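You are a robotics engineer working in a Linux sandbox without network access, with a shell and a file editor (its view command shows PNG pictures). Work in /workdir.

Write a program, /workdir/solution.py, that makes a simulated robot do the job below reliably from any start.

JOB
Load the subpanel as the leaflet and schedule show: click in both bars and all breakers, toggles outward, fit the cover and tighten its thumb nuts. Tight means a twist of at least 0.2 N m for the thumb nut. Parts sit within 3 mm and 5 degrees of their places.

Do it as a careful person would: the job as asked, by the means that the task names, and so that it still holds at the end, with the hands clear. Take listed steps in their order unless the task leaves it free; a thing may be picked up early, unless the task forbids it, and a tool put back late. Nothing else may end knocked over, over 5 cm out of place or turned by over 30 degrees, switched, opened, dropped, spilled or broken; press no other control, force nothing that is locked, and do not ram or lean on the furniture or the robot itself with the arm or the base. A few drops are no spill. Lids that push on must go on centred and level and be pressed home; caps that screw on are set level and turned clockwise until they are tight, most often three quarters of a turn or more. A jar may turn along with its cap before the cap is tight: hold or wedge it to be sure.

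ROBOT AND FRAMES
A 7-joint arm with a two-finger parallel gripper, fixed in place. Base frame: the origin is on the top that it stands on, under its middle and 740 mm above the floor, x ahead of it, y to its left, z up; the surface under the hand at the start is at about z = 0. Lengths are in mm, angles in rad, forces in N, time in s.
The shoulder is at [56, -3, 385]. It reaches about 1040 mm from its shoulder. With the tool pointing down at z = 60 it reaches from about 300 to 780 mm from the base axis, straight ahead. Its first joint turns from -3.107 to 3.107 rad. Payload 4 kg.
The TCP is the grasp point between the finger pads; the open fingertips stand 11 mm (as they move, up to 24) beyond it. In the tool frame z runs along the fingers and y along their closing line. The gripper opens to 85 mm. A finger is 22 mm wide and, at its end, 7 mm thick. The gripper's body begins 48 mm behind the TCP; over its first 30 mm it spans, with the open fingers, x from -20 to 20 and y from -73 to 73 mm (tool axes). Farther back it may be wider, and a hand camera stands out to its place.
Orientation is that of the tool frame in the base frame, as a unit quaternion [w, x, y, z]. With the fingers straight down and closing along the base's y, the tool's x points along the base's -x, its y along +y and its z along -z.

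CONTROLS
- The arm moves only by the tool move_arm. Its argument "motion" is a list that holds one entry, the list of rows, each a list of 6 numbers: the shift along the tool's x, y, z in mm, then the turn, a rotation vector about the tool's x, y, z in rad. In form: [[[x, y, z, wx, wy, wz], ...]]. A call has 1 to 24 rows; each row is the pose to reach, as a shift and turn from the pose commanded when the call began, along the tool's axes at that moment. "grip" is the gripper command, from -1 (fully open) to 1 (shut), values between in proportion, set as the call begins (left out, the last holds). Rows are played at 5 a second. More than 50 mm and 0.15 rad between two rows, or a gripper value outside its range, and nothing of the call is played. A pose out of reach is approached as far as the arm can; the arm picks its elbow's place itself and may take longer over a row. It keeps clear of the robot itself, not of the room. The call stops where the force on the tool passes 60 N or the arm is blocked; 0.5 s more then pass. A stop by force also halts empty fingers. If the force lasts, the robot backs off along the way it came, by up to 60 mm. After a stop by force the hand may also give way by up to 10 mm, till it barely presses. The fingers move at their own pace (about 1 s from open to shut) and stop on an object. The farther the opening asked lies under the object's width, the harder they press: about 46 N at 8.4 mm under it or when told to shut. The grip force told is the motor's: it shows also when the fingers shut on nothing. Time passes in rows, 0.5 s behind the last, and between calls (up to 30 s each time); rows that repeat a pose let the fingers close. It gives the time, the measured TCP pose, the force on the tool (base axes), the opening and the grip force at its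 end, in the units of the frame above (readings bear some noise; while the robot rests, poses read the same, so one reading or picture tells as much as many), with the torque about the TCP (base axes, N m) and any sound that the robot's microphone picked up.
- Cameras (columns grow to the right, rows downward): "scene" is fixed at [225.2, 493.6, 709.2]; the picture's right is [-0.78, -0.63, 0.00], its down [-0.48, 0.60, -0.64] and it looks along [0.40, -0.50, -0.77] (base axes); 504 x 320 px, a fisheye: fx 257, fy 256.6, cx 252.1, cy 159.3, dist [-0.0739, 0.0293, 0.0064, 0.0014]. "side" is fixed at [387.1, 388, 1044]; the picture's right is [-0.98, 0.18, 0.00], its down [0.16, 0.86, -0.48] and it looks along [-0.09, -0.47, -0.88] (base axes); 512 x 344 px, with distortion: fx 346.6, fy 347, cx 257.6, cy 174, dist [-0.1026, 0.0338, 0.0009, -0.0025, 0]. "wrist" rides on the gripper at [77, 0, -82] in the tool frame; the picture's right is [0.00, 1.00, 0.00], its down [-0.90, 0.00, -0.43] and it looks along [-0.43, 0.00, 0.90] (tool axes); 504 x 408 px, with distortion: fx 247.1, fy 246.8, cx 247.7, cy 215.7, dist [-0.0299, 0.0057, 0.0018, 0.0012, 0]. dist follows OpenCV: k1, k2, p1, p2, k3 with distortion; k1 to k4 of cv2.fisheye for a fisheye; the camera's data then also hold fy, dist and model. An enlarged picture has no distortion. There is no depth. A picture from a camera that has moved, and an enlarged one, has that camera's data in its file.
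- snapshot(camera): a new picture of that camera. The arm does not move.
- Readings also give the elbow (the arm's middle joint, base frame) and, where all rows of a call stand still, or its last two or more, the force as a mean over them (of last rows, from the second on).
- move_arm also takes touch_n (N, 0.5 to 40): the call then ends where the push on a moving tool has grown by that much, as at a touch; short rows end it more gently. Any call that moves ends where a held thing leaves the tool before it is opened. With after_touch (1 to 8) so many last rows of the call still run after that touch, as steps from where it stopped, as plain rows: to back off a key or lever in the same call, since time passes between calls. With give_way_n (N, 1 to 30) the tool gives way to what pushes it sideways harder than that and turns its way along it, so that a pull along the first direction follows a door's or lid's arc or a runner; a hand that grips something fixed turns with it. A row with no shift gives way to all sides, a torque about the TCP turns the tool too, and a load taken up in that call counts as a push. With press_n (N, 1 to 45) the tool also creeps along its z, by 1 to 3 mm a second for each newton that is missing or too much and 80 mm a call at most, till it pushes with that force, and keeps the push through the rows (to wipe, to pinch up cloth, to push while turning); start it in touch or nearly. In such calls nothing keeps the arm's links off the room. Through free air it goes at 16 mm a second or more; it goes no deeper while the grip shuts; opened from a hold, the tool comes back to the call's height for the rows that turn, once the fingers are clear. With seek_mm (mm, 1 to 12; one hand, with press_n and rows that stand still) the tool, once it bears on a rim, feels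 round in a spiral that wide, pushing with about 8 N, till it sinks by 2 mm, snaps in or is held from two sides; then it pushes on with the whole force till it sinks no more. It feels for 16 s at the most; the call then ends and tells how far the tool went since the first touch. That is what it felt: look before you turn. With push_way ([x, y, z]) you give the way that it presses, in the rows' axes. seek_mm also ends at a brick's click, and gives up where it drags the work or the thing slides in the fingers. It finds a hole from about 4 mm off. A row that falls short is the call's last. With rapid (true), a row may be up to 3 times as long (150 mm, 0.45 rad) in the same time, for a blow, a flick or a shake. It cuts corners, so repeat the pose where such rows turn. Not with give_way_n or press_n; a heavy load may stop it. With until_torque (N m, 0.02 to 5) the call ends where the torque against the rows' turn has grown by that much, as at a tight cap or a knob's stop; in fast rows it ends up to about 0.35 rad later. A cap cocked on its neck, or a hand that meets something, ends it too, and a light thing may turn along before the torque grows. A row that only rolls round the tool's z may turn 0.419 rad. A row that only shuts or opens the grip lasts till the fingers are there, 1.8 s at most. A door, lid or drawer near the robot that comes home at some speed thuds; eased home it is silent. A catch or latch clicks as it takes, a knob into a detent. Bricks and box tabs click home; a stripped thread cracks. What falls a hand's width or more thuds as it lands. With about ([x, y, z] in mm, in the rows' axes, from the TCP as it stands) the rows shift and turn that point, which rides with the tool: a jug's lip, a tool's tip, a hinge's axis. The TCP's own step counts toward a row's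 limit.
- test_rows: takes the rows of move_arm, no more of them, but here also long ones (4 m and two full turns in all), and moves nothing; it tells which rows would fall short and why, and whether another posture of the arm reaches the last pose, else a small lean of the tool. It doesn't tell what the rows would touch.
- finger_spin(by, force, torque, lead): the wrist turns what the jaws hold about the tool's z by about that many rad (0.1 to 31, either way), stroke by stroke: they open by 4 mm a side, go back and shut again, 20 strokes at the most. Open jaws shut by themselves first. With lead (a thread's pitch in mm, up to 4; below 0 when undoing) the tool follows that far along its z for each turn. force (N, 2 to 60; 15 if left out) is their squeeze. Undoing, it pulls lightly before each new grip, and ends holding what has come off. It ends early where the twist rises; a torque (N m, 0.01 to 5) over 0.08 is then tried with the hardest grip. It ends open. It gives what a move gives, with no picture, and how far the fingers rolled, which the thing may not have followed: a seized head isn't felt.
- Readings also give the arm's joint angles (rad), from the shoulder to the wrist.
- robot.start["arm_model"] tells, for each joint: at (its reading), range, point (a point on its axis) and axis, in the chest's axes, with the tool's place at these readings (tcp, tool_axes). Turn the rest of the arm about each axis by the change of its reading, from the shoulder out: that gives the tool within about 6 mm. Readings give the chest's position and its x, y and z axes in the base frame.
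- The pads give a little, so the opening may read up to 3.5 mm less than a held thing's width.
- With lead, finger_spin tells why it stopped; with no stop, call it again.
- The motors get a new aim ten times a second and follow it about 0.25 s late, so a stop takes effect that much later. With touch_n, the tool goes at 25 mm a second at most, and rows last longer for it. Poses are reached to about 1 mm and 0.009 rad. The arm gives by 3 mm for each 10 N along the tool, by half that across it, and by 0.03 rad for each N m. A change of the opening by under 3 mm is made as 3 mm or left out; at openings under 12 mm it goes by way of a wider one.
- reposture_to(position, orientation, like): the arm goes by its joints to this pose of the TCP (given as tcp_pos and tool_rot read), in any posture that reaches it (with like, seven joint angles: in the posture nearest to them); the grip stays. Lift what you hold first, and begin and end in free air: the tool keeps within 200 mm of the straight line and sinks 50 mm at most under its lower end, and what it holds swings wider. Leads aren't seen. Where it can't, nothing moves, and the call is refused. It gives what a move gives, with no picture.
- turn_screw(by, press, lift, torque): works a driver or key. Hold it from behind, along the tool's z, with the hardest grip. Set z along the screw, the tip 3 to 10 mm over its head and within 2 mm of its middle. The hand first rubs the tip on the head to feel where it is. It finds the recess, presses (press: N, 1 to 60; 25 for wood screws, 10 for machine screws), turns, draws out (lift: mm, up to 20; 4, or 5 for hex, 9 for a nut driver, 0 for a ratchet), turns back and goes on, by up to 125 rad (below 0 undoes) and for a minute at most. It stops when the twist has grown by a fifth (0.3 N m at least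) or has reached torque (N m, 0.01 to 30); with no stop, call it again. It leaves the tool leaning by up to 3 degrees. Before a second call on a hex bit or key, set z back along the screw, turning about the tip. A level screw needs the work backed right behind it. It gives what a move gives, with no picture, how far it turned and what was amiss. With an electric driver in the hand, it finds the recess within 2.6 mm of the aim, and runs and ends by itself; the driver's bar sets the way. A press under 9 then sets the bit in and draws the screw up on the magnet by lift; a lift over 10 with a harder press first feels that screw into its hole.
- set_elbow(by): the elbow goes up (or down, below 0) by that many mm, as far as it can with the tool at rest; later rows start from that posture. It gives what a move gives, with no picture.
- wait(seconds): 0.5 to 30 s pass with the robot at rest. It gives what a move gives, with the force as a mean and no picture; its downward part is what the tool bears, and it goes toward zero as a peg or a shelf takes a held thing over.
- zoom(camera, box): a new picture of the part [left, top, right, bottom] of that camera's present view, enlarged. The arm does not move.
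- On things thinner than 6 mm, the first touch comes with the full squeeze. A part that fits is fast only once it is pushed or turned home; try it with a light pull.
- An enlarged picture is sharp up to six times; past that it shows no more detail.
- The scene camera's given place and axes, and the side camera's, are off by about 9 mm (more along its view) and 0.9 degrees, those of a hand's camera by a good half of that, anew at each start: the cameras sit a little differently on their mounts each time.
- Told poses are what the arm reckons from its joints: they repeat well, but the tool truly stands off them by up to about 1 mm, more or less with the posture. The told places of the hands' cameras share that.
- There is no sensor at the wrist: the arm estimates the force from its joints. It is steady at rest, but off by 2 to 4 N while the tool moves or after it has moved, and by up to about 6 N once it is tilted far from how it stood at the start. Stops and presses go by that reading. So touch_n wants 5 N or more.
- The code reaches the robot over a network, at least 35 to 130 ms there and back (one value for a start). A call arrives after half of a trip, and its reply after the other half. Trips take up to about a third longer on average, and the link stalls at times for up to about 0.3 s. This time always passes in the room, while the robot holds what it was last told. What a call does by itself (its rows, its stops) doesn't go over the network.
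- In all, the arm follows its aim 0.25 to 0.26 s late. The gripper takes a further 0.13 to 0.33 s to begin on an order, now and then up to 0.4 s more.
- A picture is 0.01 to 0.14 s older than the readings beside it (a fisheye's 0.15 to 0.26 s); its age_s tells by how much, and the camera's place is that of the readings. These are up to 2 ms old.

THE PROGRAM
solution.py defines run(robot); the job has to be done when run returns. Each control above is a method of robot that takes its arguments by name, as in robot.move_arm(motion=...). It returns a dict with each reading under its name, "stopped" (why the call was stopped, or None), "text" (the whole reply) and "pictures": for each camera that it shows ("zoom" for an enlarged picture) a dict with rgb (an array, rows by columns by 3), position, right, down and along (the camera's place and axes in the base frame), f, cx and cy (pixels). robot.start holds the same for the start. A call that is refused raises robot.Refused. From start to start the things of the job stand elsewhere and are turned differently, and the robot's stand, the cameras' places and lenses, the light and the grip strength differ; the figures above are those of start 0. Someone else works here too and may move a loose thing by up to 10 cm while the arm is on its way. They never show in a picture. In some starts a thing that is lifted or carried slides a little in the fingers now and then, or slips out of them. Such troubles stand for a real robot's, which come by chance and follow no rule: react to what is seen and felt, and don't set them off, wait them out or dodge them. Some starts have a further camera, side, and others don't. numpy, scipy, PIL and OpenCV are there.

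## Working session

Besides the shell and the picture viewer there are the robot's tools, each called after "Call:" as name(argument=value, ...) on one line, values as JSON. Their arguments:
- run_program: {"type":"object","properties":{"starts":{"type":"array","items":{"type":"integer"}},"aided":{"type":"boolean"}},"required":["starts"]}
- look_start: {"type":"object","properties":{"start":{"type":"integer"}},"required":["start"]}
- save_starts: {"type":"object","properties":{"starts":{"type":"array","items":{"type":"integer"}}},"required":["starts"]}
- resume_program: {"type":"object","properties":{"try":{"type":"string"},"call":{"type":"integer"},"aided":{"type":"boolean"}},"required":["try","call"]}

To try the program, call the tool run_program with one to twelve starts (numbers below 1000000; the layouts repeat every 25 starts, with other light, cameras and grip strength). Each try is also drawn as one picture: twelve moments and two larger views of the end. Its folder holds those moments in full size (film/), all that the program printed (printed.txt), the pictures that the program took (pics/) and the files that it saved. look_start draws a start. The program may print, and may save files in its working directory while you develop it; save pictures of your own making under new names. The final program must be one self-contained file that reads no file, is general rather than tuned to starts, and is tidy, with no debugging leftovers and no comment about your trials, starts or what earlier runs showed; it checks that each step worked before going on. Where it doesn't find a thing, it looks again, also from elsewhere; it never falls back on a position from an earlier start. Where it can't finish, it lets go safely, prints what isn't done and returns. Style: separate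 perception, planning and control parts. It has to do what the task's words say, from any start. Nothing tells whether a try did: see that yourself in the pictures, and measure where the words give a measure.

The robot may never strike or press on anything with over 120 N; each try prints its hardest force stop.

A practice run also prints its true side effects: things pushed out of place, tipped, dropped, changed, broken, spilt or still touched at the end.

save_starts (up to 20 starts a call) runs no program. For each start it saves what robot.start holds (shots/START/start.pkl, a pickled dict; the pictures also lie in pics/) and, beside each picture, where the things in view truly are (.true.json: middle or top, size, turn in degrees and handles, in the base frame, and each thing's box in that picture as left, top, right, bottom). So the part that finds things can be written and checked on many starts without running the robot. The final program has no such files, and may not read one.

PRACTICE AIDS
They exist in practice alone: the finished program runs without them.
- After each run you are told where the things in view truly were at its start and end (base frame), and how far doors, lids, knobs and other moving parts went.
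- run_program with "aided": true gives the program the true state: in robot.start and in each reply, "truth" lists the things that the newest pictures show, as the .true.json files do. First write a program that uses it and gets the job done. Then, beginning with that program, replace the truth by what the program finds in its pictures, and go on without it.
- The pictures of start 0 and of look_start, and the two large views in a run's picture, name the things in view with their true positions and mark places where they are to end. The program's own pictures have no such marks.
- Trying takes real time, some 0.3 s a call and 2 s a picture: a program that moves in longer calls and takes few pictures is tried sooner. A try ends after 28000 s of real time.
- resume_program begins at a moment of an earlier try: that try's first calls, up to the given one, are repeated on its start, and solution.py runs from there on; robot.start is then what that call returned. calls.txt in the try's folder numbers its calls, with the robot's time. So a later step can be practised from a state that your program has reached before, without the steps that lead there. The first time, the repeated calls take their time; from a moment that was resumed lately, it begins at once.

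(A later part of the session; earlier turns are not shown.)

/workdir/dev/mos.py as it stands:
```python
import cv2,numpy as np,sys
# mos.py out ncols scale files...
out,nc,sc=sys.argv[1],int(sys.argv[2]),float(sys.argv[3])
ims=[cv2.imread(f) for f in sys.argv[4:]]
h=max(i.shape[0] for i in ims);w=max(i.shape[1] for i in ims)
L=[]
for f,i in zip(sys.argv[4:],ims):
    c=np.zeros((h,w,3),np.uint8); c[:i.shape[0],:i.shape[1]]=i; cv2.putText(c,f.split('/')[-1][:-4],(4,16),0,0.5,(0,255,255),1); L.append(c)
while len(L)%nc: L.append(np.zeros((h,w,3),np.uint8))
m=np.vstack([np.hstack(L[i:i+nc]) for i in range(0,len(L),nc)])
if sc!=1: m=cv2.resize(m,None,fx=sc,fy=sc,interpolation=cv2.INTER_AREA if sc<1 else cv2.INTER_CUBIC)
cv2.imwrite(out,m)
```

```bash
cd /workdir; cd $(ls -d runs/* | tail -1); grep -v grip printed.txt | head -8; python3 /workdir/dev/mos.py /workdir/tmp/a.png 4 0.8 spin1.png spin3.png spin5.png end.png
```

```text
[turn] t=123.6 p=417.5 99.7 95.7 e=0.3 -0.2 -0.3 re=0.2 0.1 -0.2 F=0.8 -1.3 -1.1 T=0.03 0.13 0.00 op=24.8 gf=48.1 
[turn] t=132.7 p=417.5 100.0 95.5 e=0.3 0.1 0.0 re=0.3 0.0 -0.5 F=0.4 -0.3 -2.0 T=0.11 0.17 -0.12 op=24.8 gf=47.6 
[turn] t=141.4 p=417.3 99.8 94.4 e=0.1 -0.1 -0.6 re=0.2 -0.1 -0.4 F=-0.4 0.0 -1.0 T=0.04 -0.14 0.09 op=24.8 gf=47.7 
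[turn] t=149.7 p=417.4 100.1 93.9 e=0.2 0.2 -0.6 re=0.3 -0.2 -0.3 F=-0.4 1.3 -0.6 T=-0.15 -0.01 -0.08 op=24.8 gf=48.3 
[turn] t=157.8 p=417.4 99.5 93.8 e=0.2 -0.4 -0.2 re=0.3 -0.2 -0.5 F=-0.3 -3.9 -0.6 T=0.24 0.02 0.08 op=24.8 gf=47.5 
[turn] t=166.0 p=417.4 99.6 93.2 e=0.2 -0.3 -0.3 re=0.3 0.0 -0.2 F=1.6 -0.1 -0.8 T=-0.11 0.26 0.05 op=24.8 gf=48.0 
[turn] t=174.4 p=417.6 99.5 92.6 e=0.4 -0.4 -0.4 re=0.2 -0.1 -0.2 F=0.3 -1.3 0.6 T=0.25 0.04 0.11 op=24.8 gf=47.6 
[turn] t=181.7 p=417.6 100.1 93.2 e=0.0 0.0 0.0 re=0.0 0.0 0.0 F=0.6 -0.6 -0.7 T=-0.23 0.06 -0.34 op=24.8 gf=48.6  stopped in row 6: the torque grew by the amount asked; the commanded pose is now the measured one
```

View /workdir/tmp/a.png

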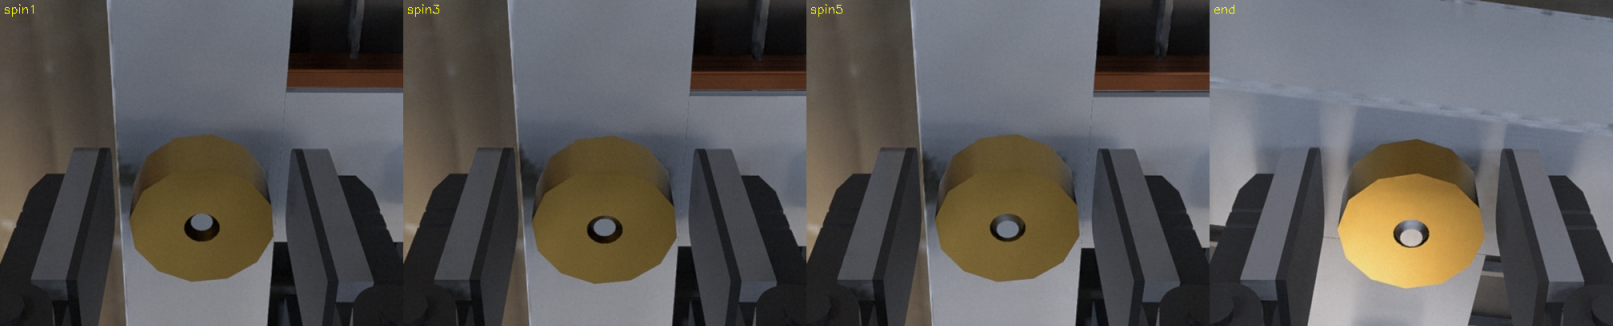

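```bash
cd /workdir; ls; ls dev runs; cat dev/lib.py
```

```text
dev
pics
runs
shots
solution.py
start0
tmp
dev:
__pycache__
ba.py
efit.py
g_br.py
g_c.py
g_panel.py
kin0.py
lib.py
mos.py
pcal.py
t1.py
tri.py

runs:
003_start8
004_start8
005_start8
006_start8
007_start8
008_start8
009_start8
010_start8
011_start8
012_start8
013_start8
import numpy as np, cv2, pickle, time
from scipy.spatial.transform import Rotation as Rot
np.set_printoptions(precision=2,suppress=True,linewidth=200)
def unit(v):
    v=np.asarray(v,float); return v/np.linalg.norm(v)
def R_of(r):
    q=r['tool_rot']; return Rot.from_quat([q[1],q[2],q[3],q[0]]).as_matrix()
def quat(R):
    q=Rot.from_matrix(R).as_quat(); return [float(q[3]),float(q[0]),float(q[1]),float(q[2])]
def rot(axis,deg):
    return Rot.from_rotvec(unit(axis)*np.radians(deg)).as_matrix()
def frame(z,x):
    z=unit(z); x=unit(np.asarray(x,float)-z*np.dot(x,z)); return np.column_stack([x,np.cross(z,x),z])
def down(yaw):
    "tool down, camera side (tool x) pointing to direction yaw"
    a=np.radians(yaw); return frame([0,0,-1],[np.cos(a),np.sin(a),0])
CAM_P=np.array([77,0,-82.]); CAM_R=np.array([[0,1,0],[-.902,0,-.4317],[-.4317,0,.902]]).T
class Arm:
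    def __init__(s,robot):
        s.r=robot; s.take(robot.start); s.p=s.pos.copy(); s.R=s.rot.copy(); s.n=0
    def take(s,r):
        if 'tcp_pos' in r:
            s.last=r; s.pos=np.array(r['tcp_pos'],float); s.rot=R_of(r)
        if 'truth' in r: s.truth=r['truth']
        return r
    def show(s,tag='',q=False):
        r=s.last
        extra=[l.replace("the force on the tool changed by as much as was asked; the commanded pose now lies on the row's line, as far along as the tool got","touch")[:250] for l in r['text'].split('\n') if not l.startswith(('time','tcp_pos','tool_rot','ft_force','torque','opening','finger_force','joint','elbow','chest','mean f'))]
        f=lambda v,n=1:' '.join(f'{x:.{n}f}' for x in v)
        print(f"[{tag}] t={r['time']} p={f(s.pos)} e={f(s.pos-s.p)} re={f(np.degrees(Rot.from_matrix(s.rot@s.R.T).as_rotvec()))} F={f(r['ft_force'])} T={f(r['torque'],2)} op={r['opening']} gf={r['finger_force']}",f(r['joint angles'],2) if q else '',*extra)
    def rows(s,poses,step=45,ang=0.14):
        out=[];p0,R0=s.p,s.R
        for p,R in poses:
            p=np.asarray(p,float)
            rv=Rot.from_matrix(R0.T@R).as_rotvec()
            n=max(1,int(np.ceil(max(np.linalg.norm(p-p0)/step,np.linalg.norm(rv)/ang))))
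            for i in range(1,n+1):
                out.append((p0+(p-p0)*i/n,R0@Rot.from_rotvec(rv*i/n).as_matrix()))
            p0,R0=p,R
        return out
    def play(s,rows,**kw):
        for i in range(0,len(rows),20):
            ch=rows[i:i+20]
            m=[[float(v) for v in np.r_[s.R.T@(p-s.p),Rot.from_matrix(s.R.T@R).as_rotvec()]] for p,R in ch]
            r=s.take(s.r.move_arm(motion=[m],**kw))
            s.p,s.R=ch[-1]
            if r['stopped'] or 'press_n' in kw or 'give_way_n' in kw:
                s.p,s.R=s.pos.copy(),s.rot.copy()
                if r['stopped']: break
        return r
    def go(s,p=None,R=None,step=45,ang=0.14,hold=0,**kw):
        p=s.p if p is None else np.asarray(p,float); R=s.R if R is None else R
        rows=s.rows([(p,R)],step,ang); rows+= [rows[-1]]*hold
        return s.play(rows,**kw)
    def grip(s,mm,hold=0):
        return s.go(grip=float(np.clip(1-2*mm/85,-1,1)),hold=hold)
    def repost(s,p,R,like=None):
        kw={} if like is None else {'like':[float(v) for v in like]}
        r=s.take(s.r.reposture_to(position=[float(v) for v in p],orientation=quat(R),**kw)); s.p=np.array(p,float); s.R=R
        return r
    def look(s,target,eye,up=(0,0,1)):
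        a=unit(np.array(target,float)-eye); right=unit(np.cross(a,up)); dn=np.cross(a,right)
        R=np.column_stack([right,dn,a])@CAM_R.T
        return np.array(eye,float)-R@CAM_P,R
    def snap(s,cam='wrist',tag=None):
        r=s.take(s.r.snapshot(camera=cam)); p=r['pictures'][cam]; s.save(p,tag,cam); return p
    def zoom(s,box,cam='wrist',tag=None):
        r=s.take(s.r.zoom(camera=cam,box=[float(v) for v in box])); p=r['pictures']['zoom']; s.save(p,tag,cam); return p
    def save(s,p,tag,cam):
        if tag:
            d=dict(p); d['tcp']=s.pos; d['rot']=s.rot; d['cam']=cam; d['truth']=getattr(s,'truth',None); d['opening']=s.last['opening']
            pickle.dump(d,open(f'{tag}.pkl','wb')); cv2.imwrite(f'{tag}.png',p['rgb'][:,:,::-1])
    def zoom_at(s,pic,P,size,cam='wrist',tag=None):
        u,v=project(pic,P); h,w=pic['rgb'].shape[:2]
        a=size/2; b=a*h/w
        u=np.clip(u,a,w-a); v=np.clip(v,b,h-b)
        return s.zoom([u-a,v-b,u+a,v+b],cam,tag)
def project(pic,P):
    P=np.asarray(P,float); d=P-pic['position']
    x=d@pic['right'];y=d@pic['down'];z=d@pic['along']
    x=x/z;y=y/z
    k=pic.get('dist')
    if k is not None:
        r2=x*x+y*y
        if pic['model']=='fisheye':
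            r=np.sqrt(r2)+1e-12; t=np.arctan(r); s=t*(1+k[0]*t**2+k[1]*t**4+k[2]*t**6+k[3]*t**8)/r; x=x*s;y=y*s
        else:
            s=1+k[0]*r2+k[1]*r2**2+k[4]*r2**3
            x,y=x*s+2*k[2]*x*y+k[3]*(r2+2*x*x), y*s+k[2]*(r2+2*y*y)+2*k[3]*x*y
    return np.stack([pic['f']*x+pic['cx'],pic.get('fy',pic['f'])*y+pic['cy']],-1)

# ---- kinematics (zero pose screws)
JP=np.array([[60,0,256.5],[60,-5.4,384.8],[60,-11.8,595.2],[60,-5.4,805.6],[60,1.0,1014],[60,1.2,1119.9],[60,1.3,1287.4]])
JA=np.array([[0,0,1],[0,1,0],[0,0,-1],[0,1,0],[0,0,-1],[0,1,0],[0,0,-1.]])
T0=np.array([60,1.3,1429.4]); X0=np.diag([-1,-1,1.])
LO=np.array([-3.054,-2.199,-3.054,.035,-3.054,-2.042,-3.054]);HI=np.array([3.054,2.199,3.054,2.531,3.054,2.042,3.054])
def _r(a,t):
    K=np.array([[0,-a[2],a[1]],[a[2],0,-a[0]],[-a[1],a[0],0]]); return np.eye(3)+np.sin(t)*K+(1-np.cos(t))*K@K
def fk(q):
    R=np.eye(3);t=np.zeros(3);P=[];A=[]
    for i in range(7):
        P.append(R@JP[i]+t);A.append(R@JA[i]); Ri=_r(JA[i],q[i]); t=t+R@(JP[i]-Ri@JP[i]); R=R@Ri
    return R@T0+t,R@X0,np.array(P),np.array(A)
def ik(p,R,q0,n=60,m=0.03):
    q=np.array(q0,float)
    for it in range(n):
        t,X,P,A=fk(q); e=np.r_[(p-t)/300,Rot.from_matrix(R@X.T).as_rotvec()]
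        J=np.vstack([np.cross(A,t-P).T/300,A.T])
        if np.linalg.norm(e)<1e-3 and it>0: return q,True
        dq=J.T@np.linalg.solve(J@J.T+1e-3*np.eye(6),e); dq*=min(1,0.4/np.abs(dq).max())
        q=np.clip(q+dq,LO+m,HI-m)
    return q,False
def best_q(p,R):
    w=p-R[:,2]*309.5; a=np.arctan2(w[1],w[0]-60); out=[]
    for q7 in(-2,0,2):
      for q5,q6 in((0,1),(0,-1),(1.3,1),(-1.3,1)):
        q,ok=ik(p,R,[a,.5,0,1.6,q5,q6,q7])
        if ok: out.append((abs(q[2])*2+max(0,abs(q[4])-1.5)+max(0,abs(q[6])-2.2)*2+(q[1]<-.6)*5,q))
    return min(out,key=lambda o:o[0])[1] if out else None
```

```bash
cd /workdir; cat dev/ba.py dev/pcal.py dev/efit.py dev/tri.py; cat solution.py
```

```text
import sys; sys.path.insert(0,'/workdir/dev')
from lib import *
import glob, itertools
from scipy.optimize import least_squares
def norm_xy(p,uv):
    K=np.array([[p['f'],0,p['cx']],[0,p.get('fy',p['f']),p['cy']],[0,0,1]])
    return cv2.undistortPointsIter(np.asarray(uv,float).reshape(-1,1,2),K,np.array(p.get('dist',np.zeros(5)),float),None,None,(3,30,1e-9)).reshape(-1,2)
def axes(p):
    A=np.column_stack([p['right'],p['down'],p['along']]); u,_,vt=np.linalg.svd(A); return u@vt
def corr(p,x):
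    A=axes(p); return p['position']+A@x[:3], A@Rot.from_rotvec(x[3:6]).as_matrix()
def fix(p,x):
    o,A=corr(p,x); q=dict(p); q.update(position=o,right=A[:,0],down=A[:,1],along=A[:,2]); return q
def calibrate(pics,verbose=True):
    sift=cv2.SIFT_create(contrastThreshold=0.01,enable_precise_upscale=True); F=[]
    for p in pics:
        g=cv2.cvtColor(p['rgb'],cv2.COLOR_RGB2GRAY); k,d=sift.detectAndCompute(g,None)
        F.append((np.c_[norm_xy(p,[q.pt for q in k]),np.ones(len(k))],d))
    M=[];bf=cv2.BFMatcher()
    for i,j in itertools.combinations(range(len(pics)),2):
        if np.linalg.norm(pics[i]['position']-pics[j]['position'])<3 and np.allclose(pics[i]['right'],pics[j]['right'],atol=.02): continue
        m=[(a.queryIdx,a.trainIdx) for a,b in bf.knnMatch(F[i][1],F[j][1],k=2) if a.distance<0.7*b.distance]
        if len(m)>5: m=np.array(m); M.append((i,j,F[i][0][m[:,0]],F[j][0][m[:,1]]))
    def res(x,keep=None,pts=False):
        C=[corr(p,x) for p in pics]; out=[];X=[]
        for n,(i,j,a,b) in enumerate(M):
            (o1,A1),(o2,A2)=C[i],C[j]; d1=a@A1.T;d2=b@A2.T
            t=o2-o1; c=np.cross(d1,d2); e=c@t
            g1=(np.cross(d2,t)@A1)[:,:2]; g2=(np.cross(t,d1)@A2)[:,:2]
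            r=e/np.sqrt((g1**2).sum(1)/pics[i]['f']**2+(g2**2).sum(1)/pics[j]['f']**2+1e-12)
            s=(np.cross(t,d2)*c).sum(1)/((c*c).sum(1)+1e-12); X.append(o1+d1*s[:,None]); out.append(r)
        r=np.concatenate(out); X=np.vstack(X)
        if pts: return r,X
        return r if keep is None else r[keep]
    x=np.zeros(6)
    for th in (15,5,2,1):
        r,X=res(x,pts=True); keep=(abs(r)<th)&(X[:,2]>-30)&(X[:,2]<120)
        s=least_squares(res,x,args=(keep,),loss='soft_l1',f_scale=th/3,x_scale=[1,1,1,.003,.003,.003]); x=s.x
        if verbose: print(th,keep.sum(),len(keep),'med',np.median(abs(res(x,keep))).round(3),x[:3],np.degrees(x[3:]))
    r,X=res(x,pts=True); keep=abs(r)<1
    z=X[keep,2]; z=z[abs(z)<6]
    if verbose: print('table z',np.median(z),np.percentile(z,[25,75]),len(z))
    return x
if __name__=='__main__':
    d=sys.argv[1]
    for pat in ['v?.pkl','v?_?.pkl']:
        pics=[pickle.load(open(f,'rb')) for f in sorted(glob.glob(d+'/'+pat))]
        x=calibrate(pics)
    np.save(d+'/x.npy',x)
    for p in pics[::4]:
        print(p['rot'].T@(p['position']-p['tcp']), (p['rot'].T@axes(p)).round(4).ravel()*100,p['f'],p['cx'],p['cy'])
import sys; sys.path.insert(0,'/workdir/dev')
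from ba import *
def finger_mask(p):
    h,w=p['rgb'].shape[:2]; m=np.full((h,w),255,np.uint8)
    if 'dist' in p:
        cv2.fillPoly(m,[np.array([[0,325],[75,300],[130,245],[175,250],[175,310],[150,408],[0,408]]),np.array([[504,325],[420,300],[365,245],[320,250],[320,310],[345,408],[504,408]])],0)
    return m
def ortho(p,lo,n,res=1.0,z=0):
    gx,gy=np.meshgrid(lo[0]+np.arange(n[0])*res,lo[1]+np.arange(n[1])*res)
    P=np.stack([gx,gy,np.full_like(gx,z)],-1); d=P-p['position']; dep=d@p['along']
    uv=project(p,P).astype(np.float32); bad=dep<0.55*np.linalg.norm(d,axis=-1); uv[bad]=-10
    im=cv2.remap(p['rgb'],uv[...,0],uv[...,1],cv2.INTER_CUBIC); m=cv2.remap(finger_mask(p),uv[...,0],uv[...,1],cv2.INTER_NEAREST)>0
    m&=np.linalg.norm(d,axis=-1)<1.6*p['position'][2]
    return im,m
def ground(p,P,x,q,z):
    o,A=corr(p,x); d=P@A.T; return o+d*((z-o[2])/d[:,2])[:,None]
def pcal(pics,verbose=True):
    x=np.zeros(7)
    for it,S in enumerate((14,4)):
        Q=[fix(p,x) for p in pics]
        c=np.array([p['position'][:2] for p in pics]); lo=c.min(0)-400; n=(c.max(0)+400-lo).astype(int)
        O=[]
        for q in Q:
            im,m=ortho(q,lo,n,z=x[6]); g=np.log(cv2.cvtColor(im,cv2.COLOR_RGB2GRAY).astype(np.float32)+10)
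            g=cv2.GaussianBlur(g,(0,0),1.2)-cv2.GaussianBlur(g,(0,0),6)
            O.append((g,cv2.erode(m.astype(np.uint8),np.ones((45,45)))))
        M=[];H=14
        for i,j in itertools.combinations(range(len(pics)),2):
            both=O[i][1]&O[j][1]
            if both.sum()<5000: continue
            pts=cv2.goodFeaturesToTrack(np.clip(O[i][0],-.06,.06),120,0.02,18,mask=both,blockSize=15)
            if pts is None: continue
            a=[];b=[]
            for u,v in pts.reshape(-1,2).astype(int):
                if min(u,v)<H+S or u>=n[0]-H-S or v>=n[1]-H-S: continue
                r=cv2.matchTemplate(O[j][0][v-H-S:v+H+S+1,u-H-S:u+H+S+1],O[i][0][v-H:v+H+1,u-H:u+H+1],cv2.TM_CCOEFF_NORMED)
                _,mx,_,(du,dv)=cv2.minMaxLoc(r)
                if mx<0.8 or not(0<du<2*S and 0<dv<2*S): continue
                su=(r[dv,du-1]-r[dv,du+1])/(2*(r[dv,du-1]+r[dv,du+1]-2*mx)); sv=(r[dv-1,du]-r[dv+1,du])/(2*(r[dv-1,du]+r[dv+1,du]-2*mx))
                a.append([lo[0]+u,lo[1]+v,x[6]]);b.append([lo[0]+u+du+su-S,lo[1]+v+dv+sv-S,x[6]])
            if len(a)>3: M.append((i,j,(np.array(a)-Q[i]['position'])@axes(Q[i]),(np.array(b)-Q[j]['position'])@axes(Q[j])))
        def res(x): return np.concatenate([(ground(pics[i],a,x,0,x[6])-ground(pics[j],b,x,0,x[6]))[:,:2].ravel() for i,j,a,b in M])
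        for fs in (2,.5): s=least_squares(res,x,loss='cauchy',f_scale=fs,x_scale=[1,1,1,.003,.003,.003,1]); x=s.x
        r=res(x)
        if verbose: print(len(r)//2,'med',np.median(abs(r)).round(3),x[:3],np.degrees(x[3:6]),x[6].round(2))
    if verbose>1:
        for i,j,a,b in M: print(i,j,len(a),np.median((ground(pics[i],a,x,0,x[6])-ground(pics[j],b,x,0,x[6]))[:,:2],axis=0))
    return x
if __name__=='__main__':
    L=lambda pat:[pickle.load(open(f,'rb')) for f in sorted(glob.glob(pat))]
    pcal(L('runs/007_start8/b?.pkl'),2); pcal(L('runs/007_start8/c?.pkl')); pcal(L('runs/006_start8/v?.pkl'))
    x=pcal(L('runs/007_start8/[bc]?.pkl')); np.save('tmp/x8.npy',x)
import sys; sys.path.insert(0,'/workdir/dev')
from tri import *
from scipy.ndimage import map_coordinates
def box_edges(lo,hi,step,n_fixed=None):
    P=[];T=[]
    for a in range(3):
        b,c=(a+1)%3,(a+2)%3; n=max(1,int((hi[a]-lo[a]-2)/step)) if n_fixed is None else n_fixed[a]
        t=lo[a]+1+(np.arange(n)+.5)/n*(hi[a]-lo[a]-2) if hi[a]-lo[a]>3 else []
        for u in (lo[b],hi[b]):
            for v in (lo[c],hi[c]):
                for s in t:
                    p=np.zeros(3);p[a]=s;p[b]=u;p[c]=v;P.append(p);T.append(np.eye(3)[a])
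    return P,T
def hidden(P,eye,boxes,eps=.25):
    lo=boxes[:,0]+eps;hi=boxes[:,1]-eps; d=(eye-P)[:,None]; d=np.where(abs(d)<1e-9,1e-9,d)
    t0=(lo-P[:,None])/d;t1=(hi-P[:,None])/d
    a=np.minimum(t0,t1).max(2);b=np.maximum(t0,t1).min(2)
    return ((a<b)&(b>0)&(a<1)).any(1)
def samples(boxes,rings,step,ref=None):
    P=[];T=[]
    for i,(lo,hi) in enumerate(boxes):
        r=boxes[i] if ref is None else ref[i]
        nf=[max(1,int((r[1][a]-r[0][a]-2)/step)) for a in range(3)]
        for a in range(3):
            if r[1][a]-r[0][a]<=3: continue
            b,c=(a+1)%3,(a+2)%3; t=lo[a]+1+(np.arange(nf[a])+.5)/nf[a]*(hi[a]-lo[a]-2)
            for u in (lo[b],hi[b]):
                for v in (lo[c],hi[c]):
                    p=np.zeros((len(t),3));p[:,a]=t;p[:,b]=u;p[:,c]=v;P.append(p);T.append(np.tile(np.eye(3)[a],(len(t),1)))
    for x,y,z,r in rings:
        a=np.arange(24)*np.pi/12; P.append(np.c_[x+r*np.cos(a),y+r*np.sin(a),np.full(24,z)]);T.append(np.c_[-np.sin(a),np.cos(a),0*a])
    return np.vstack(P),np.vstack(T)
FING=np.array([[[-12,42,-30],[12,52,12]],[[-12,-52,-30],[12,-42,12]],[[-20,42,-110],[20,75,-18]],[[-20,-75,-110],[20,-42,-18]]],float)
def feat(p):
    if 'g' not in p: p['g']=cv2.GaussianBlur(np.sqrt(p['rgb'].astype(np.float32)+4),(0,0),.7)
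    return p['g']
def search(p,P,T,w):
    uv=project(p,P); t=project(p,P+T*.5)-uv; t/=np.linalg.norm(t,axis=1)[:,None]+1e-9; n=np.c_[-t[:,1],t[:,0]]
    s=np.arange(-w-1,w+1.01,.5); g=feat(p)
    G=uv[:,None,None]+s[None,:,None,None]*n[:,None,None]+np.array([-2,0,2.])[None,None,:,None]*t[:,None,None]
    v=cv2.remap(g,G[...,0].reshape(len(P),-1).astype(np.float32),G[...,1].reshape(len(P),-1).astype(np.float32),cv2.INTER_LINEAR).reshape(len(P),len(s),3,3).mean(2)
    d=np.linalg.norm(v[:,2:]-v[:,:-2],axis=2); s=s[1:-1]
    pk=(d[:,1:-1]>d[:,:-2])&(d[:,1:-1]>=d[:,2:]); sc=np.where(pk,np.minimum(d[:,1:-1],1.0)*np.exp(-.5*(s[1:-1]/w*1.3)**2),0)
    k=sc.argmax(1)+1; i=np.arange(len(P)); a,b,c=d[i,k-1],d[i,k],d[i,k+1]
    off=s[k]+.5*np.clip((a-c)/(2*(a+c-2*b)-1e-9),-.5,.5)
    return uv+off[:,None]*n,n,(sc.max(1)>0)&(b>.15)
def pose(x,y,yaw,z=0,R=np.eye(3)): return np.array([x,y,z]),rot([0,0,1],yaw)@R
def geofit(pics,model,par,free,ws=(3,2,1.2,.8),step=3,out=None,calib=False,percam=False):
    "model(par)->boxes,rings,(t,R)"
    par=dict(par); ref=np.array(model(par)[0],float); xc=np.zeros((len(pics),6))
    for wmm in ws:
        B,Rg,(t,R)=model(par); B=np.array(B,float); P,T=samples(B,Rg,step,ref); obs=[]
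        for n,p in enumerate(pics):
            q=fix(p,xc[n]); W=P@R.T+t; uv=project(q,W); h,w=p['rgb'].shape[:2]
            ok=(uv>6).all(1)&(uv[:,0]<w-6)&(uv[:,1]<h-6)&((W-q['position'])@q['along']>20)
            ok&=~hidden(P,R.T@(q['position']-t),B)&~hidden((W-p['tcp'])@p['rot'],p['rot'].T@(q['position']-p['tcp']),FING,0)
            idx=np.where(ok)[0]
            if len(idx)<10: obs.append(None); continue
            q['g']=feat(p); px=p['f']/np.median((W[idx]-q['position'])@q['along'])
            m,nn,g=search(q,W[idx],T[idx]@R.T,max(1.5,wmm*px)); obs.append((idx[g],m[g],nn[g],px))
        keys=sorted({round(float(p['position']@[1,.37,.11])) for p in pics}); grp=[keys.index(round(float(p['position']@[1,.37,.11]))) for p in pics]
        def res(v):
            pp=dict(par); pp.update(zip(free,v[:len(free)])); B,Rg,(t,R)=model(pp); W=samples(np.array(B,float),Rg,step,ref)[0]@R.T+t
            e=v[len(free):]; r=[]
            for n,(p,o) in enumerate(zip(pics,obs)):
                if o is None: continue
                x=np.zeros(6)
                if calib: x=e[:6]*[1,1,1,.004,.004,.004]
                if percam: x=x+np.r_[e[6*calib+3*grp[n]:][:3],0,0,0]
                xc[n]=x; r.append(((project(fix(p,x),W[o[0]])-o[1])*o[2]).sum(1)/o[3])
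            return np.concatenate(r+[e*.3,np.zeros(0)])
        v0=np.r_[[par[k] for k in free],np.zeros(6*calib+3*len(keys)*percam) if wmm==ws[0] else s.x[len(free):]]
        b=np.r_[np.full(len(free),wmm),np.full(len(v0)-len(free),8.)]; s=least_squares(res,v0,bounds=(v0-b,v0+b),loss='cauchy',f_scale=wmm/4,diff_step=None,max_nfev=12); r=res(s.x); par.update(zip(free,s.x))
    print('n',len(r),'med',np.median(abs(r)).round(3),{k:round(float(par[k]),2) for k in free},s.x[len(free):][:6])
    if out:
        B,Rg,(t,R)=model(par);B=np.array(B,float); P,T=samples(B,Rg,.8)
        for n,p in enumerate(pics):
            q=fix(p,xc[n]); im=cv2.resize(p['rgb'][:,:,::-1],None,fx=2,fy=2,interpolation=cv2.INTER_CUBIC); im=np.clip(im*1.4,0,255).astype(np.uint8)
            uv=(project(q,P[~hidden(P,R.T@(q['position']-t),B)]@R.T+t)+.5)*2-.5
            for u,v in np.round(uv).astype(int):
                if 0<=u<im.shape[1] and 0<=v<im.shape[0]: im[v,u]=(0,255,0)
            cv2.imwrite(f'{out}{n}.png',im)
    return par
import sys; sys.path.insert(0,'/workdir/dev')
from ba import *
X8=np.array([-.66,-.5,3.0,*np.radians([-.3,0,-.33])])
def L(f,x=X8): return fix(pickle.load(open(f+'.pkl','rb')),x)
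def ray(p,uv):
    d=axes(p)@np.r_[norm_xy(p,[uv])[0],1]; return p['position'],d/np.linalg.norm(d)
def tri(*obs):
    A=np.zeros((3,3));b=np.zeros(3);R=[ray(p,uv) for p,uv in obs]
    for o,d in R: M=np.eye(3)-np.outer(d,d);A+=M;b+=M@o
    X=np.linalg.solve(A,b); return X,max(np.linalg.norm(np.cross(X-o,d)) for o,d in R)
def onz(p,uv,z):
    o,d=ray(p,uv); return o+d*(z-o[2])/d[2]
if __name__=='__main__':
    a=L('runs/006_start8/v0_2');b=L('runs/006_start8/v7_2')
    pan=lambda X:np.array([100-X[1],X[0]-310,X[2]])
    for n,u,v in [('tip',(92,80),(96,154)),('collar',(92,100),(100,187)),('wall',(416,64),(275,78)),('floor',(354,125),(272,159)),('grid',(254,175),(238,202)),('lip in',(307,194),(281,172)),('lip out',(354,194),(301,163)),('bus',(92,171),(132,257))]:
        X,e=tri((a,u),(b,v)); print(n,pan(X),round(e,2))
import sys; sys.path.insert(0,'/workdir/dev')
from lib import *
def run(robot):
    a=Arm(robot); t0=time.time()
    p=np.array([417.2,99.9,96.5])
    for i in range(14):
        rows=a.rows([(p,down(0)),(p,down(90))],ang=.41); a.play(rows); 
        a.go(grip=1); a.show('grip')
        rows=a.rows([(p,down(0)),(p-[0,0,.5],down(-90))],ang=.3); r=a.play(rows,until_torque=.3); a.show('turn')
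        if r['stopped']: break
        a.grip(36)
        p[2]=max(p[2]-.5,93.5)
        if i%2: a.zoom([170,190,330,320],tag=f'spin{i}')
    a.take(robot.wait(seconds=1)); a.show('w')
    for i in range(8):
        r=a.go(R=rot([0,0,1],-2)@a.R,hold=1); a.show('turn')
    a.grip(36); a.show('open'); a.zoom([170,190,330,320],tag=f'end')
    print(time.time()-t0)
```

View /workdir/start0/pics/000_scene.png

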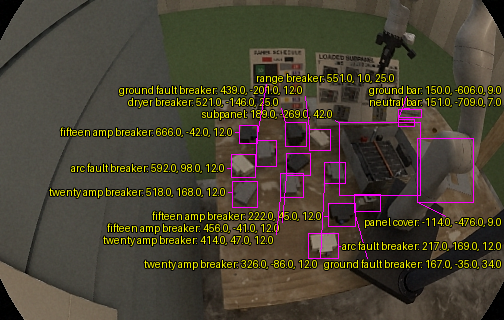

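```bash
cd /workdir; ls shots/8/pics runs/006_start8 runs/007_start8; cat shots/8/pics/*scene*.true.json | head -c 3500; cat dev/mos.py; cat dev/g_panel.py
```

```text
runs/006_start8:
calls.txt
film
film.png
pics
printed.txt
solution.py
v0.pkl
v0.png
v0_0.pkl
v0_0.png
v0_1.pkl
v0_1.png
v0_2.pkl
v0_2.png
v0_3.pkl
v0_3.png
v1.pkl
v1.png
v1_0.pkl
v1_0.png
v1_1.pkl
v1_1.png
v1_2.pkl
v1_2.png
v1_3.pkl
v1_3.png
v2.pkl
v2.png
v2_0.pkl
v2_0.png
v2_1.pkl
v2_1.png
v2_2.pkl
v2_2.png
v2_3.pkl
v2_3.png
v3.pkl
v3.png
v3_0.pkl
v3_0.png
v3_1.pkl
v3_1.png
v3_2.pkl
v3_2.png
v3_3.pkl
v3_3.png
v4.pkl
v4.png
v4_0.pkl
v4_0.png
v4_1.pkl
v4_1.png
v4_2.pkl
v4_2.png
v4_3.pkl
v4_3.png
v5.pkl
v5.png
v5_0.pkl
v5_0.png
v5_1.pkl
v5_1.png
v5_2.pkl
v5_2.png
v5_3.pkl
v5_3.png
v6.pkl
v6.png
v6_0.pkl
v6_0.png
v6_1.pkl
v6_1.png
v6_2.pkl
v6_2.png
v6_3.pkl
v6_3.png
v7.pkl
v7.png
v7_0.pkl
v7_0.png
v7_1.pkl
v7_1.png
v7_2.pkl
v7_2.png
v7_3.pkl
v7_3.png
x.npy

runs/007_start8:
b0.pkl
b0.png
b0_0.pkl
b0_0.png
b0_1.pkl
b0_1.png
b0_2.pkl
b0_2.png
b0_3.pkl
b0_3.png
b1.pkl
b1.png
b1_0.pkl
b1_0.png
b1_1.pkl
b1_1.png
b1_2.pkl
b1_2.png
b1_3.pkl
b1_3.png
b2.pkl
b2.png
b2_0.pkl
b2_0.png
b2_1.pkl
b2_1.png
b2_2.pkl
b2_2.png
b2_3.pkl
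b2_3.png
b3.pkl
b3.png
b3_0.pkl
b3_0.png
b3_1.pkl
b3_1.png
b3_2.pkl
b3_2.png
b3_3.pkl
b3_3.png
b4.pkl
b4.png
b4_0.pkl
b4_0.png
b4_1.pkl
b4_1.png
b4_2.pkl
b4_2.png
b4_3.pkl
b4_3.png
b6.pkl
b6.png
b6_0.pkl
b6_0.png
b6_1.pkl
b6_1.png
b6_2.pkl
b6_2.png
b6_3.pkl
b6_3.png
c0.pkl
c0.png
c0_0.pkl
c0_0.png
c0_1.pkl
c0_1.png
c0_2.pkl
c0_2.png
c0_3.pkl
c0_3.png
c0_4.pkl
c0_4.png
c1.pkl
c1.png
c1_0.pkl
c1_0.png
c1_1.pkl
c1_1.png
c1_2.pkl
c1_2.png
c1_3.pkl
c1_3.png
c1_4.pkl
c1_4.png
c2.pkl
c2.png
c2_0.pkl
c2_0.png
c2_1.pkl
c2_1.png
c2_2.pkl
c2_2.png
c2_3.pkl
c2_3.png
c2_4.pkl
c2_4.png
c3.pkl
c3.png
c3_0.pkl
c3_0.png
c3_1.pkl
c3_1.png
c3_2.pkl
c3_2.png
c3_3.pkl
c3_3.png
c3_4.pkl
c3_4.png
c4.pkl
c4.png
c4_0.pkl
c4_0.png
c4_1.pkl
c4_1.png
c4_2.pkl
c4_2.png
c4_3.pkl
c4_3.png
c4_4.pkl
c4_4.png
calls.txt
film
film.png
pics
printed.txt
solution.py

shots/8/pics:
000_scene.json
000_scene.png
000_scene.true.json
000_side.json
000_side.png
000_side.true.json
000_wrist.json
000_wrist.png
000_wrist.true.json
{"time_s": 0.0, "things": [{"name": "subpanel", "centre": [310.0, 100.0, 42.0], "size": [290.0, 250.0, 84.0], "yaw": -90.0, "tilt": 0, "foot_top_z": [0.0, 84.0], "box": [136, 11, 267, 125]}, {"name": "panel cover", "centre": [254.0, -234.0, 9.0], "size": [290.0, 250.0, 18.0], "yaw": -92.0, "tilt": 0, "foot_top_z": [0.0, 18.0], "box": [211, -19, 303, 37]}, {"name": "neutral bar", "centre": [469.0, -1.0, 7.0], "size": [14.0, 140.0, 18.0], "yaw": 7.0, "tilt": 90, "foot_top_z": [0.0, 14.0]}, {"name": "ground bar", "centre": [503.0, -310.0, 7.0], "size": [14.0, 90.0, 18.0], "yaw": -79.0, "tilt": 90, "foot_top_z": [0.0, 14.0], "box": [192, -18, 216, -11]}, {"name": "dryer breaker", "centre": [370.0, 407.0, 25.0], "size": [76.0, 50.0, 68.0], "yaw": -4.0, "tilt": 90, "foot_top_z": [0.0, 50.0], "box":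 [116, 143, 155, 180]}, {"name": "fifteen amp breaker", "centre": [284.0, 457.0, 34.0], "size": [76.0, 25.0, 68.0], "yaw": -88.0, "tilt": 0, "foot_top_z": [0.0, 68.0], "box": [147, 171, 173, 209]}, {"name": "ground fault breaker", "centre": [96.0, 306.0, 12.0], "size": [76.0, 25.0, 68.0], "yaw": -78.0, "tilt": 90, "foot_top_z": [0.0, 25.0], "box": [244, 135, 276, 171]}, {"name": "fifteen amp breaker", "centre": [240.0, 633.0, 12.0], "size": [76.0, 25.0, 68.0], "yaw": -148.0, "tilt": 90, "foot_top_z": [0.0, 25.0], "box": [134, 249, 176, 289]}, {"name": "fifteen amp breaker", "centre": [200.0, 503.0, 12.0], "size": [76.0, 25.0, 68.0], "yaw": -44.0, "tilt": 90, "foot_top_z": [0.0, 25.0], "box": [167, 204, 206, 247]}, {"name": "ground fault breaker", "centre": [462.0, 301.0, 12.0], "size": [76.0, 25.0, 68.0], "yaw": 42.0, "tilt": 90, "foot_top_z": [0.0, 25.0], "box": [114, 101, 145, 132]}, {"name": "twenty amp breaker", "centre": [486.0, 587.0, 12.0], "size": [76.0, 25.0, 68.0], "yaw": -151.0, "tilt": 90, "foot_top_z": [0.0, 25.0], "box": [68, 194, 97, 227]}, {"name": "arc fault breaker", "centre": [88.0, 418.0, 12.0], "size": [76.0, 25.0, 68.0], "yaw": -173.0, "tilt": 90, "foot_top_z": [0.0, 25.0], "box": [231, 182, 270, 219]}, {"name": "twenty amp breaker", "centre": [350.0, 561.0, 12.0], "size": [76.0, 25.0, 68.0], "yaw": -99.0, "tilt": 90, "foot_top_z": [0.0, 25.0], "box": [104, 201, 139, 241]}, {"name": "range breaker", "centre": [491.0, 477.0, 25.0], "size": [76.0, 50.0, 68.0], "yaw": 100.0, "tilt": 90, "foot_top_z": [0.0, 50.0], "box": [78, 152, 110, 190]}, {"name": "arc fault breaker", "centre": [212.0, 317.0, 12.0], "size": [76.0, 25.0, 68.0], "yaw": 119.0, "tilt": 90, "foot_top_z": [0.0, 25.0], "box": [196, 125, 229, 161]}, {"name": "twenty amp breaker", "centre":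 [360.0, 286.0, 12.0], "size": [76.0, 25.0, 68.0], "yaw": 33.0, "tilt": 90, "foot_top_z": [0.0, 25.0], "box": [146, 104, 179, 134]}]}import cv2,numpy as np,sys
# mos.py out ncols scale files...
out,nc,sc=sys.argv[1],int(sys.argv[2]),float(sys.argv[3])
ims=[cv2.imread(f) for f in sys.argv[4:]]
h=max(i.shape[0] for i in ims);w=max(i.shape[1] for i in ims)
L=[]
for f,i in zip(sys.argv[4:],ims):
    c=np.zeros((h,w,3),np.uint8); c[:i.shape[0],:i.shape[1]]=i; cv2.putText(c,f.split('/')[-1][:-4],(4,16),0,0.5,(0,255,255),1); L.append(c)
while len(L)%nc: L.append(np.zeros((h,w,3),np.uint8))
m=np.vstack([np.hstack(L[i:i+nc]) for i in range(0,len(L),nc)])
if sc!=1: m=cv2.resize(m,None,fx=sc,fy=sc,interpolation=cv2.INTER_AREA if sc<1 else cv2.INTER_CUBIC)
cv2.imwrite(out,m)
from efit import *
def model(p):
    globals().update(p)
    B=[[[-wx,-wy,0],[-wx+wt,wy,wz]],[[wx-wt,-wy,0],[wx,wy,wz]],[[-wx,-wy,0],[wx,-wy+wt,wz]],[[-wx,wy-wt,0],[wx,wy,wz]]]
    B+=[[[-bx,-by,0],[bx,by,bz]]]
    B+=[[[s*gx-gt/2,-gy,0],[s*gx+gt/2,gy,gz]] for s in(-1,1)]
    B+=[[[-gx,k*pitch-dt/2,0],[gx,k*pitch+dt/2,dz]] for k in np.arange(-2.5,3)]
    B+=[[[-gx,s*ey-et/2,0],[gx,s*ey+et/2,ez]] for s in(-1,1)]
    B+=[[[-gx,-gy,0],[gx,gy,fz]]]
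    for cx,cy,hl,gap in((-nx,ny,nl,ng),(mx,my,ml,mg)):
        B+=[[[cx-hw,cy-hl,0],[cx+hw,cy+hl,hz]]]
        for s in(-1,1):
            B+=[[[cx-hw,cy+s*(hl-lt/2)-lt/2,hz-4],[cx+hw,cy+s*(hl-lt/2)+lt/2,lz]]]
            for u in(-1,1):
                y0,y1=sorted((cy+s*gap,cy+s*hl)); B+=[[[cx+u*(hw-lt/2)-lt/2,y0,hz-4],[cx+u*(hw-lt/2)+lt/2,y1,lz]]]
    Rg=[(0,s*sy,sz,sr) for s in(-1,1)]+[(0,s*sy,cz,cr) for s in(-1,1)]
    return B,Rg,pose(X,Y,yaw)
par=dict(X=310.5,Y=100,yaw=-90,wx=145,wy=125,wt=2,wz=61,bx=2.5,by=89,bz=26,gx=82,gt=3.4,gy=90,gz=20,pitch=25.4,dt=2,dz=18,ey=89,et=2,ez=18,fz=14,nx=113,ny=0,nl=73,ng=20,mx=113,my=0,ml=48,mg=20,hw=10.2,hz=34,lt=2.5,lz=38,sy=107,sz=83,sr=2.2,cz=61,cr=5.5)
pics=[L(f[:-4]) for f in sorted(glob.glob('runs/006_start8/v?_?.pkl'))]
par=geofit(pics,model,par,['X','Y','yaw'],ws=(3,1.5),calib=True,step=6)
par=geofit(pics,model,par,[k for k in par if k not in('wx','wy')],ws=(1.2,1,.7,.7),calib=True,percam=True,step=5,out='tmp/o')
```

```bash
cd /workdir; python dev/mos.py tmp/m.png 3 1 runs/007_start8/b0.png runs/007_start8/b1.png runs/007_start8/c0.png runs/006_start8/v0.png runs/006_start8/v7.png runs/007_start8/c2.png; python dev/mos.py tmp/m2.png 3 1 runs/007_start8/b0_0.png runs/007_start8/b1_1.png runs/007_start8/b2_2.png runs/007_start8/c0_2.png runs/007_start8/c1_3.png runs/006_start8/v0_2.png
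```

```text
(no output)
```

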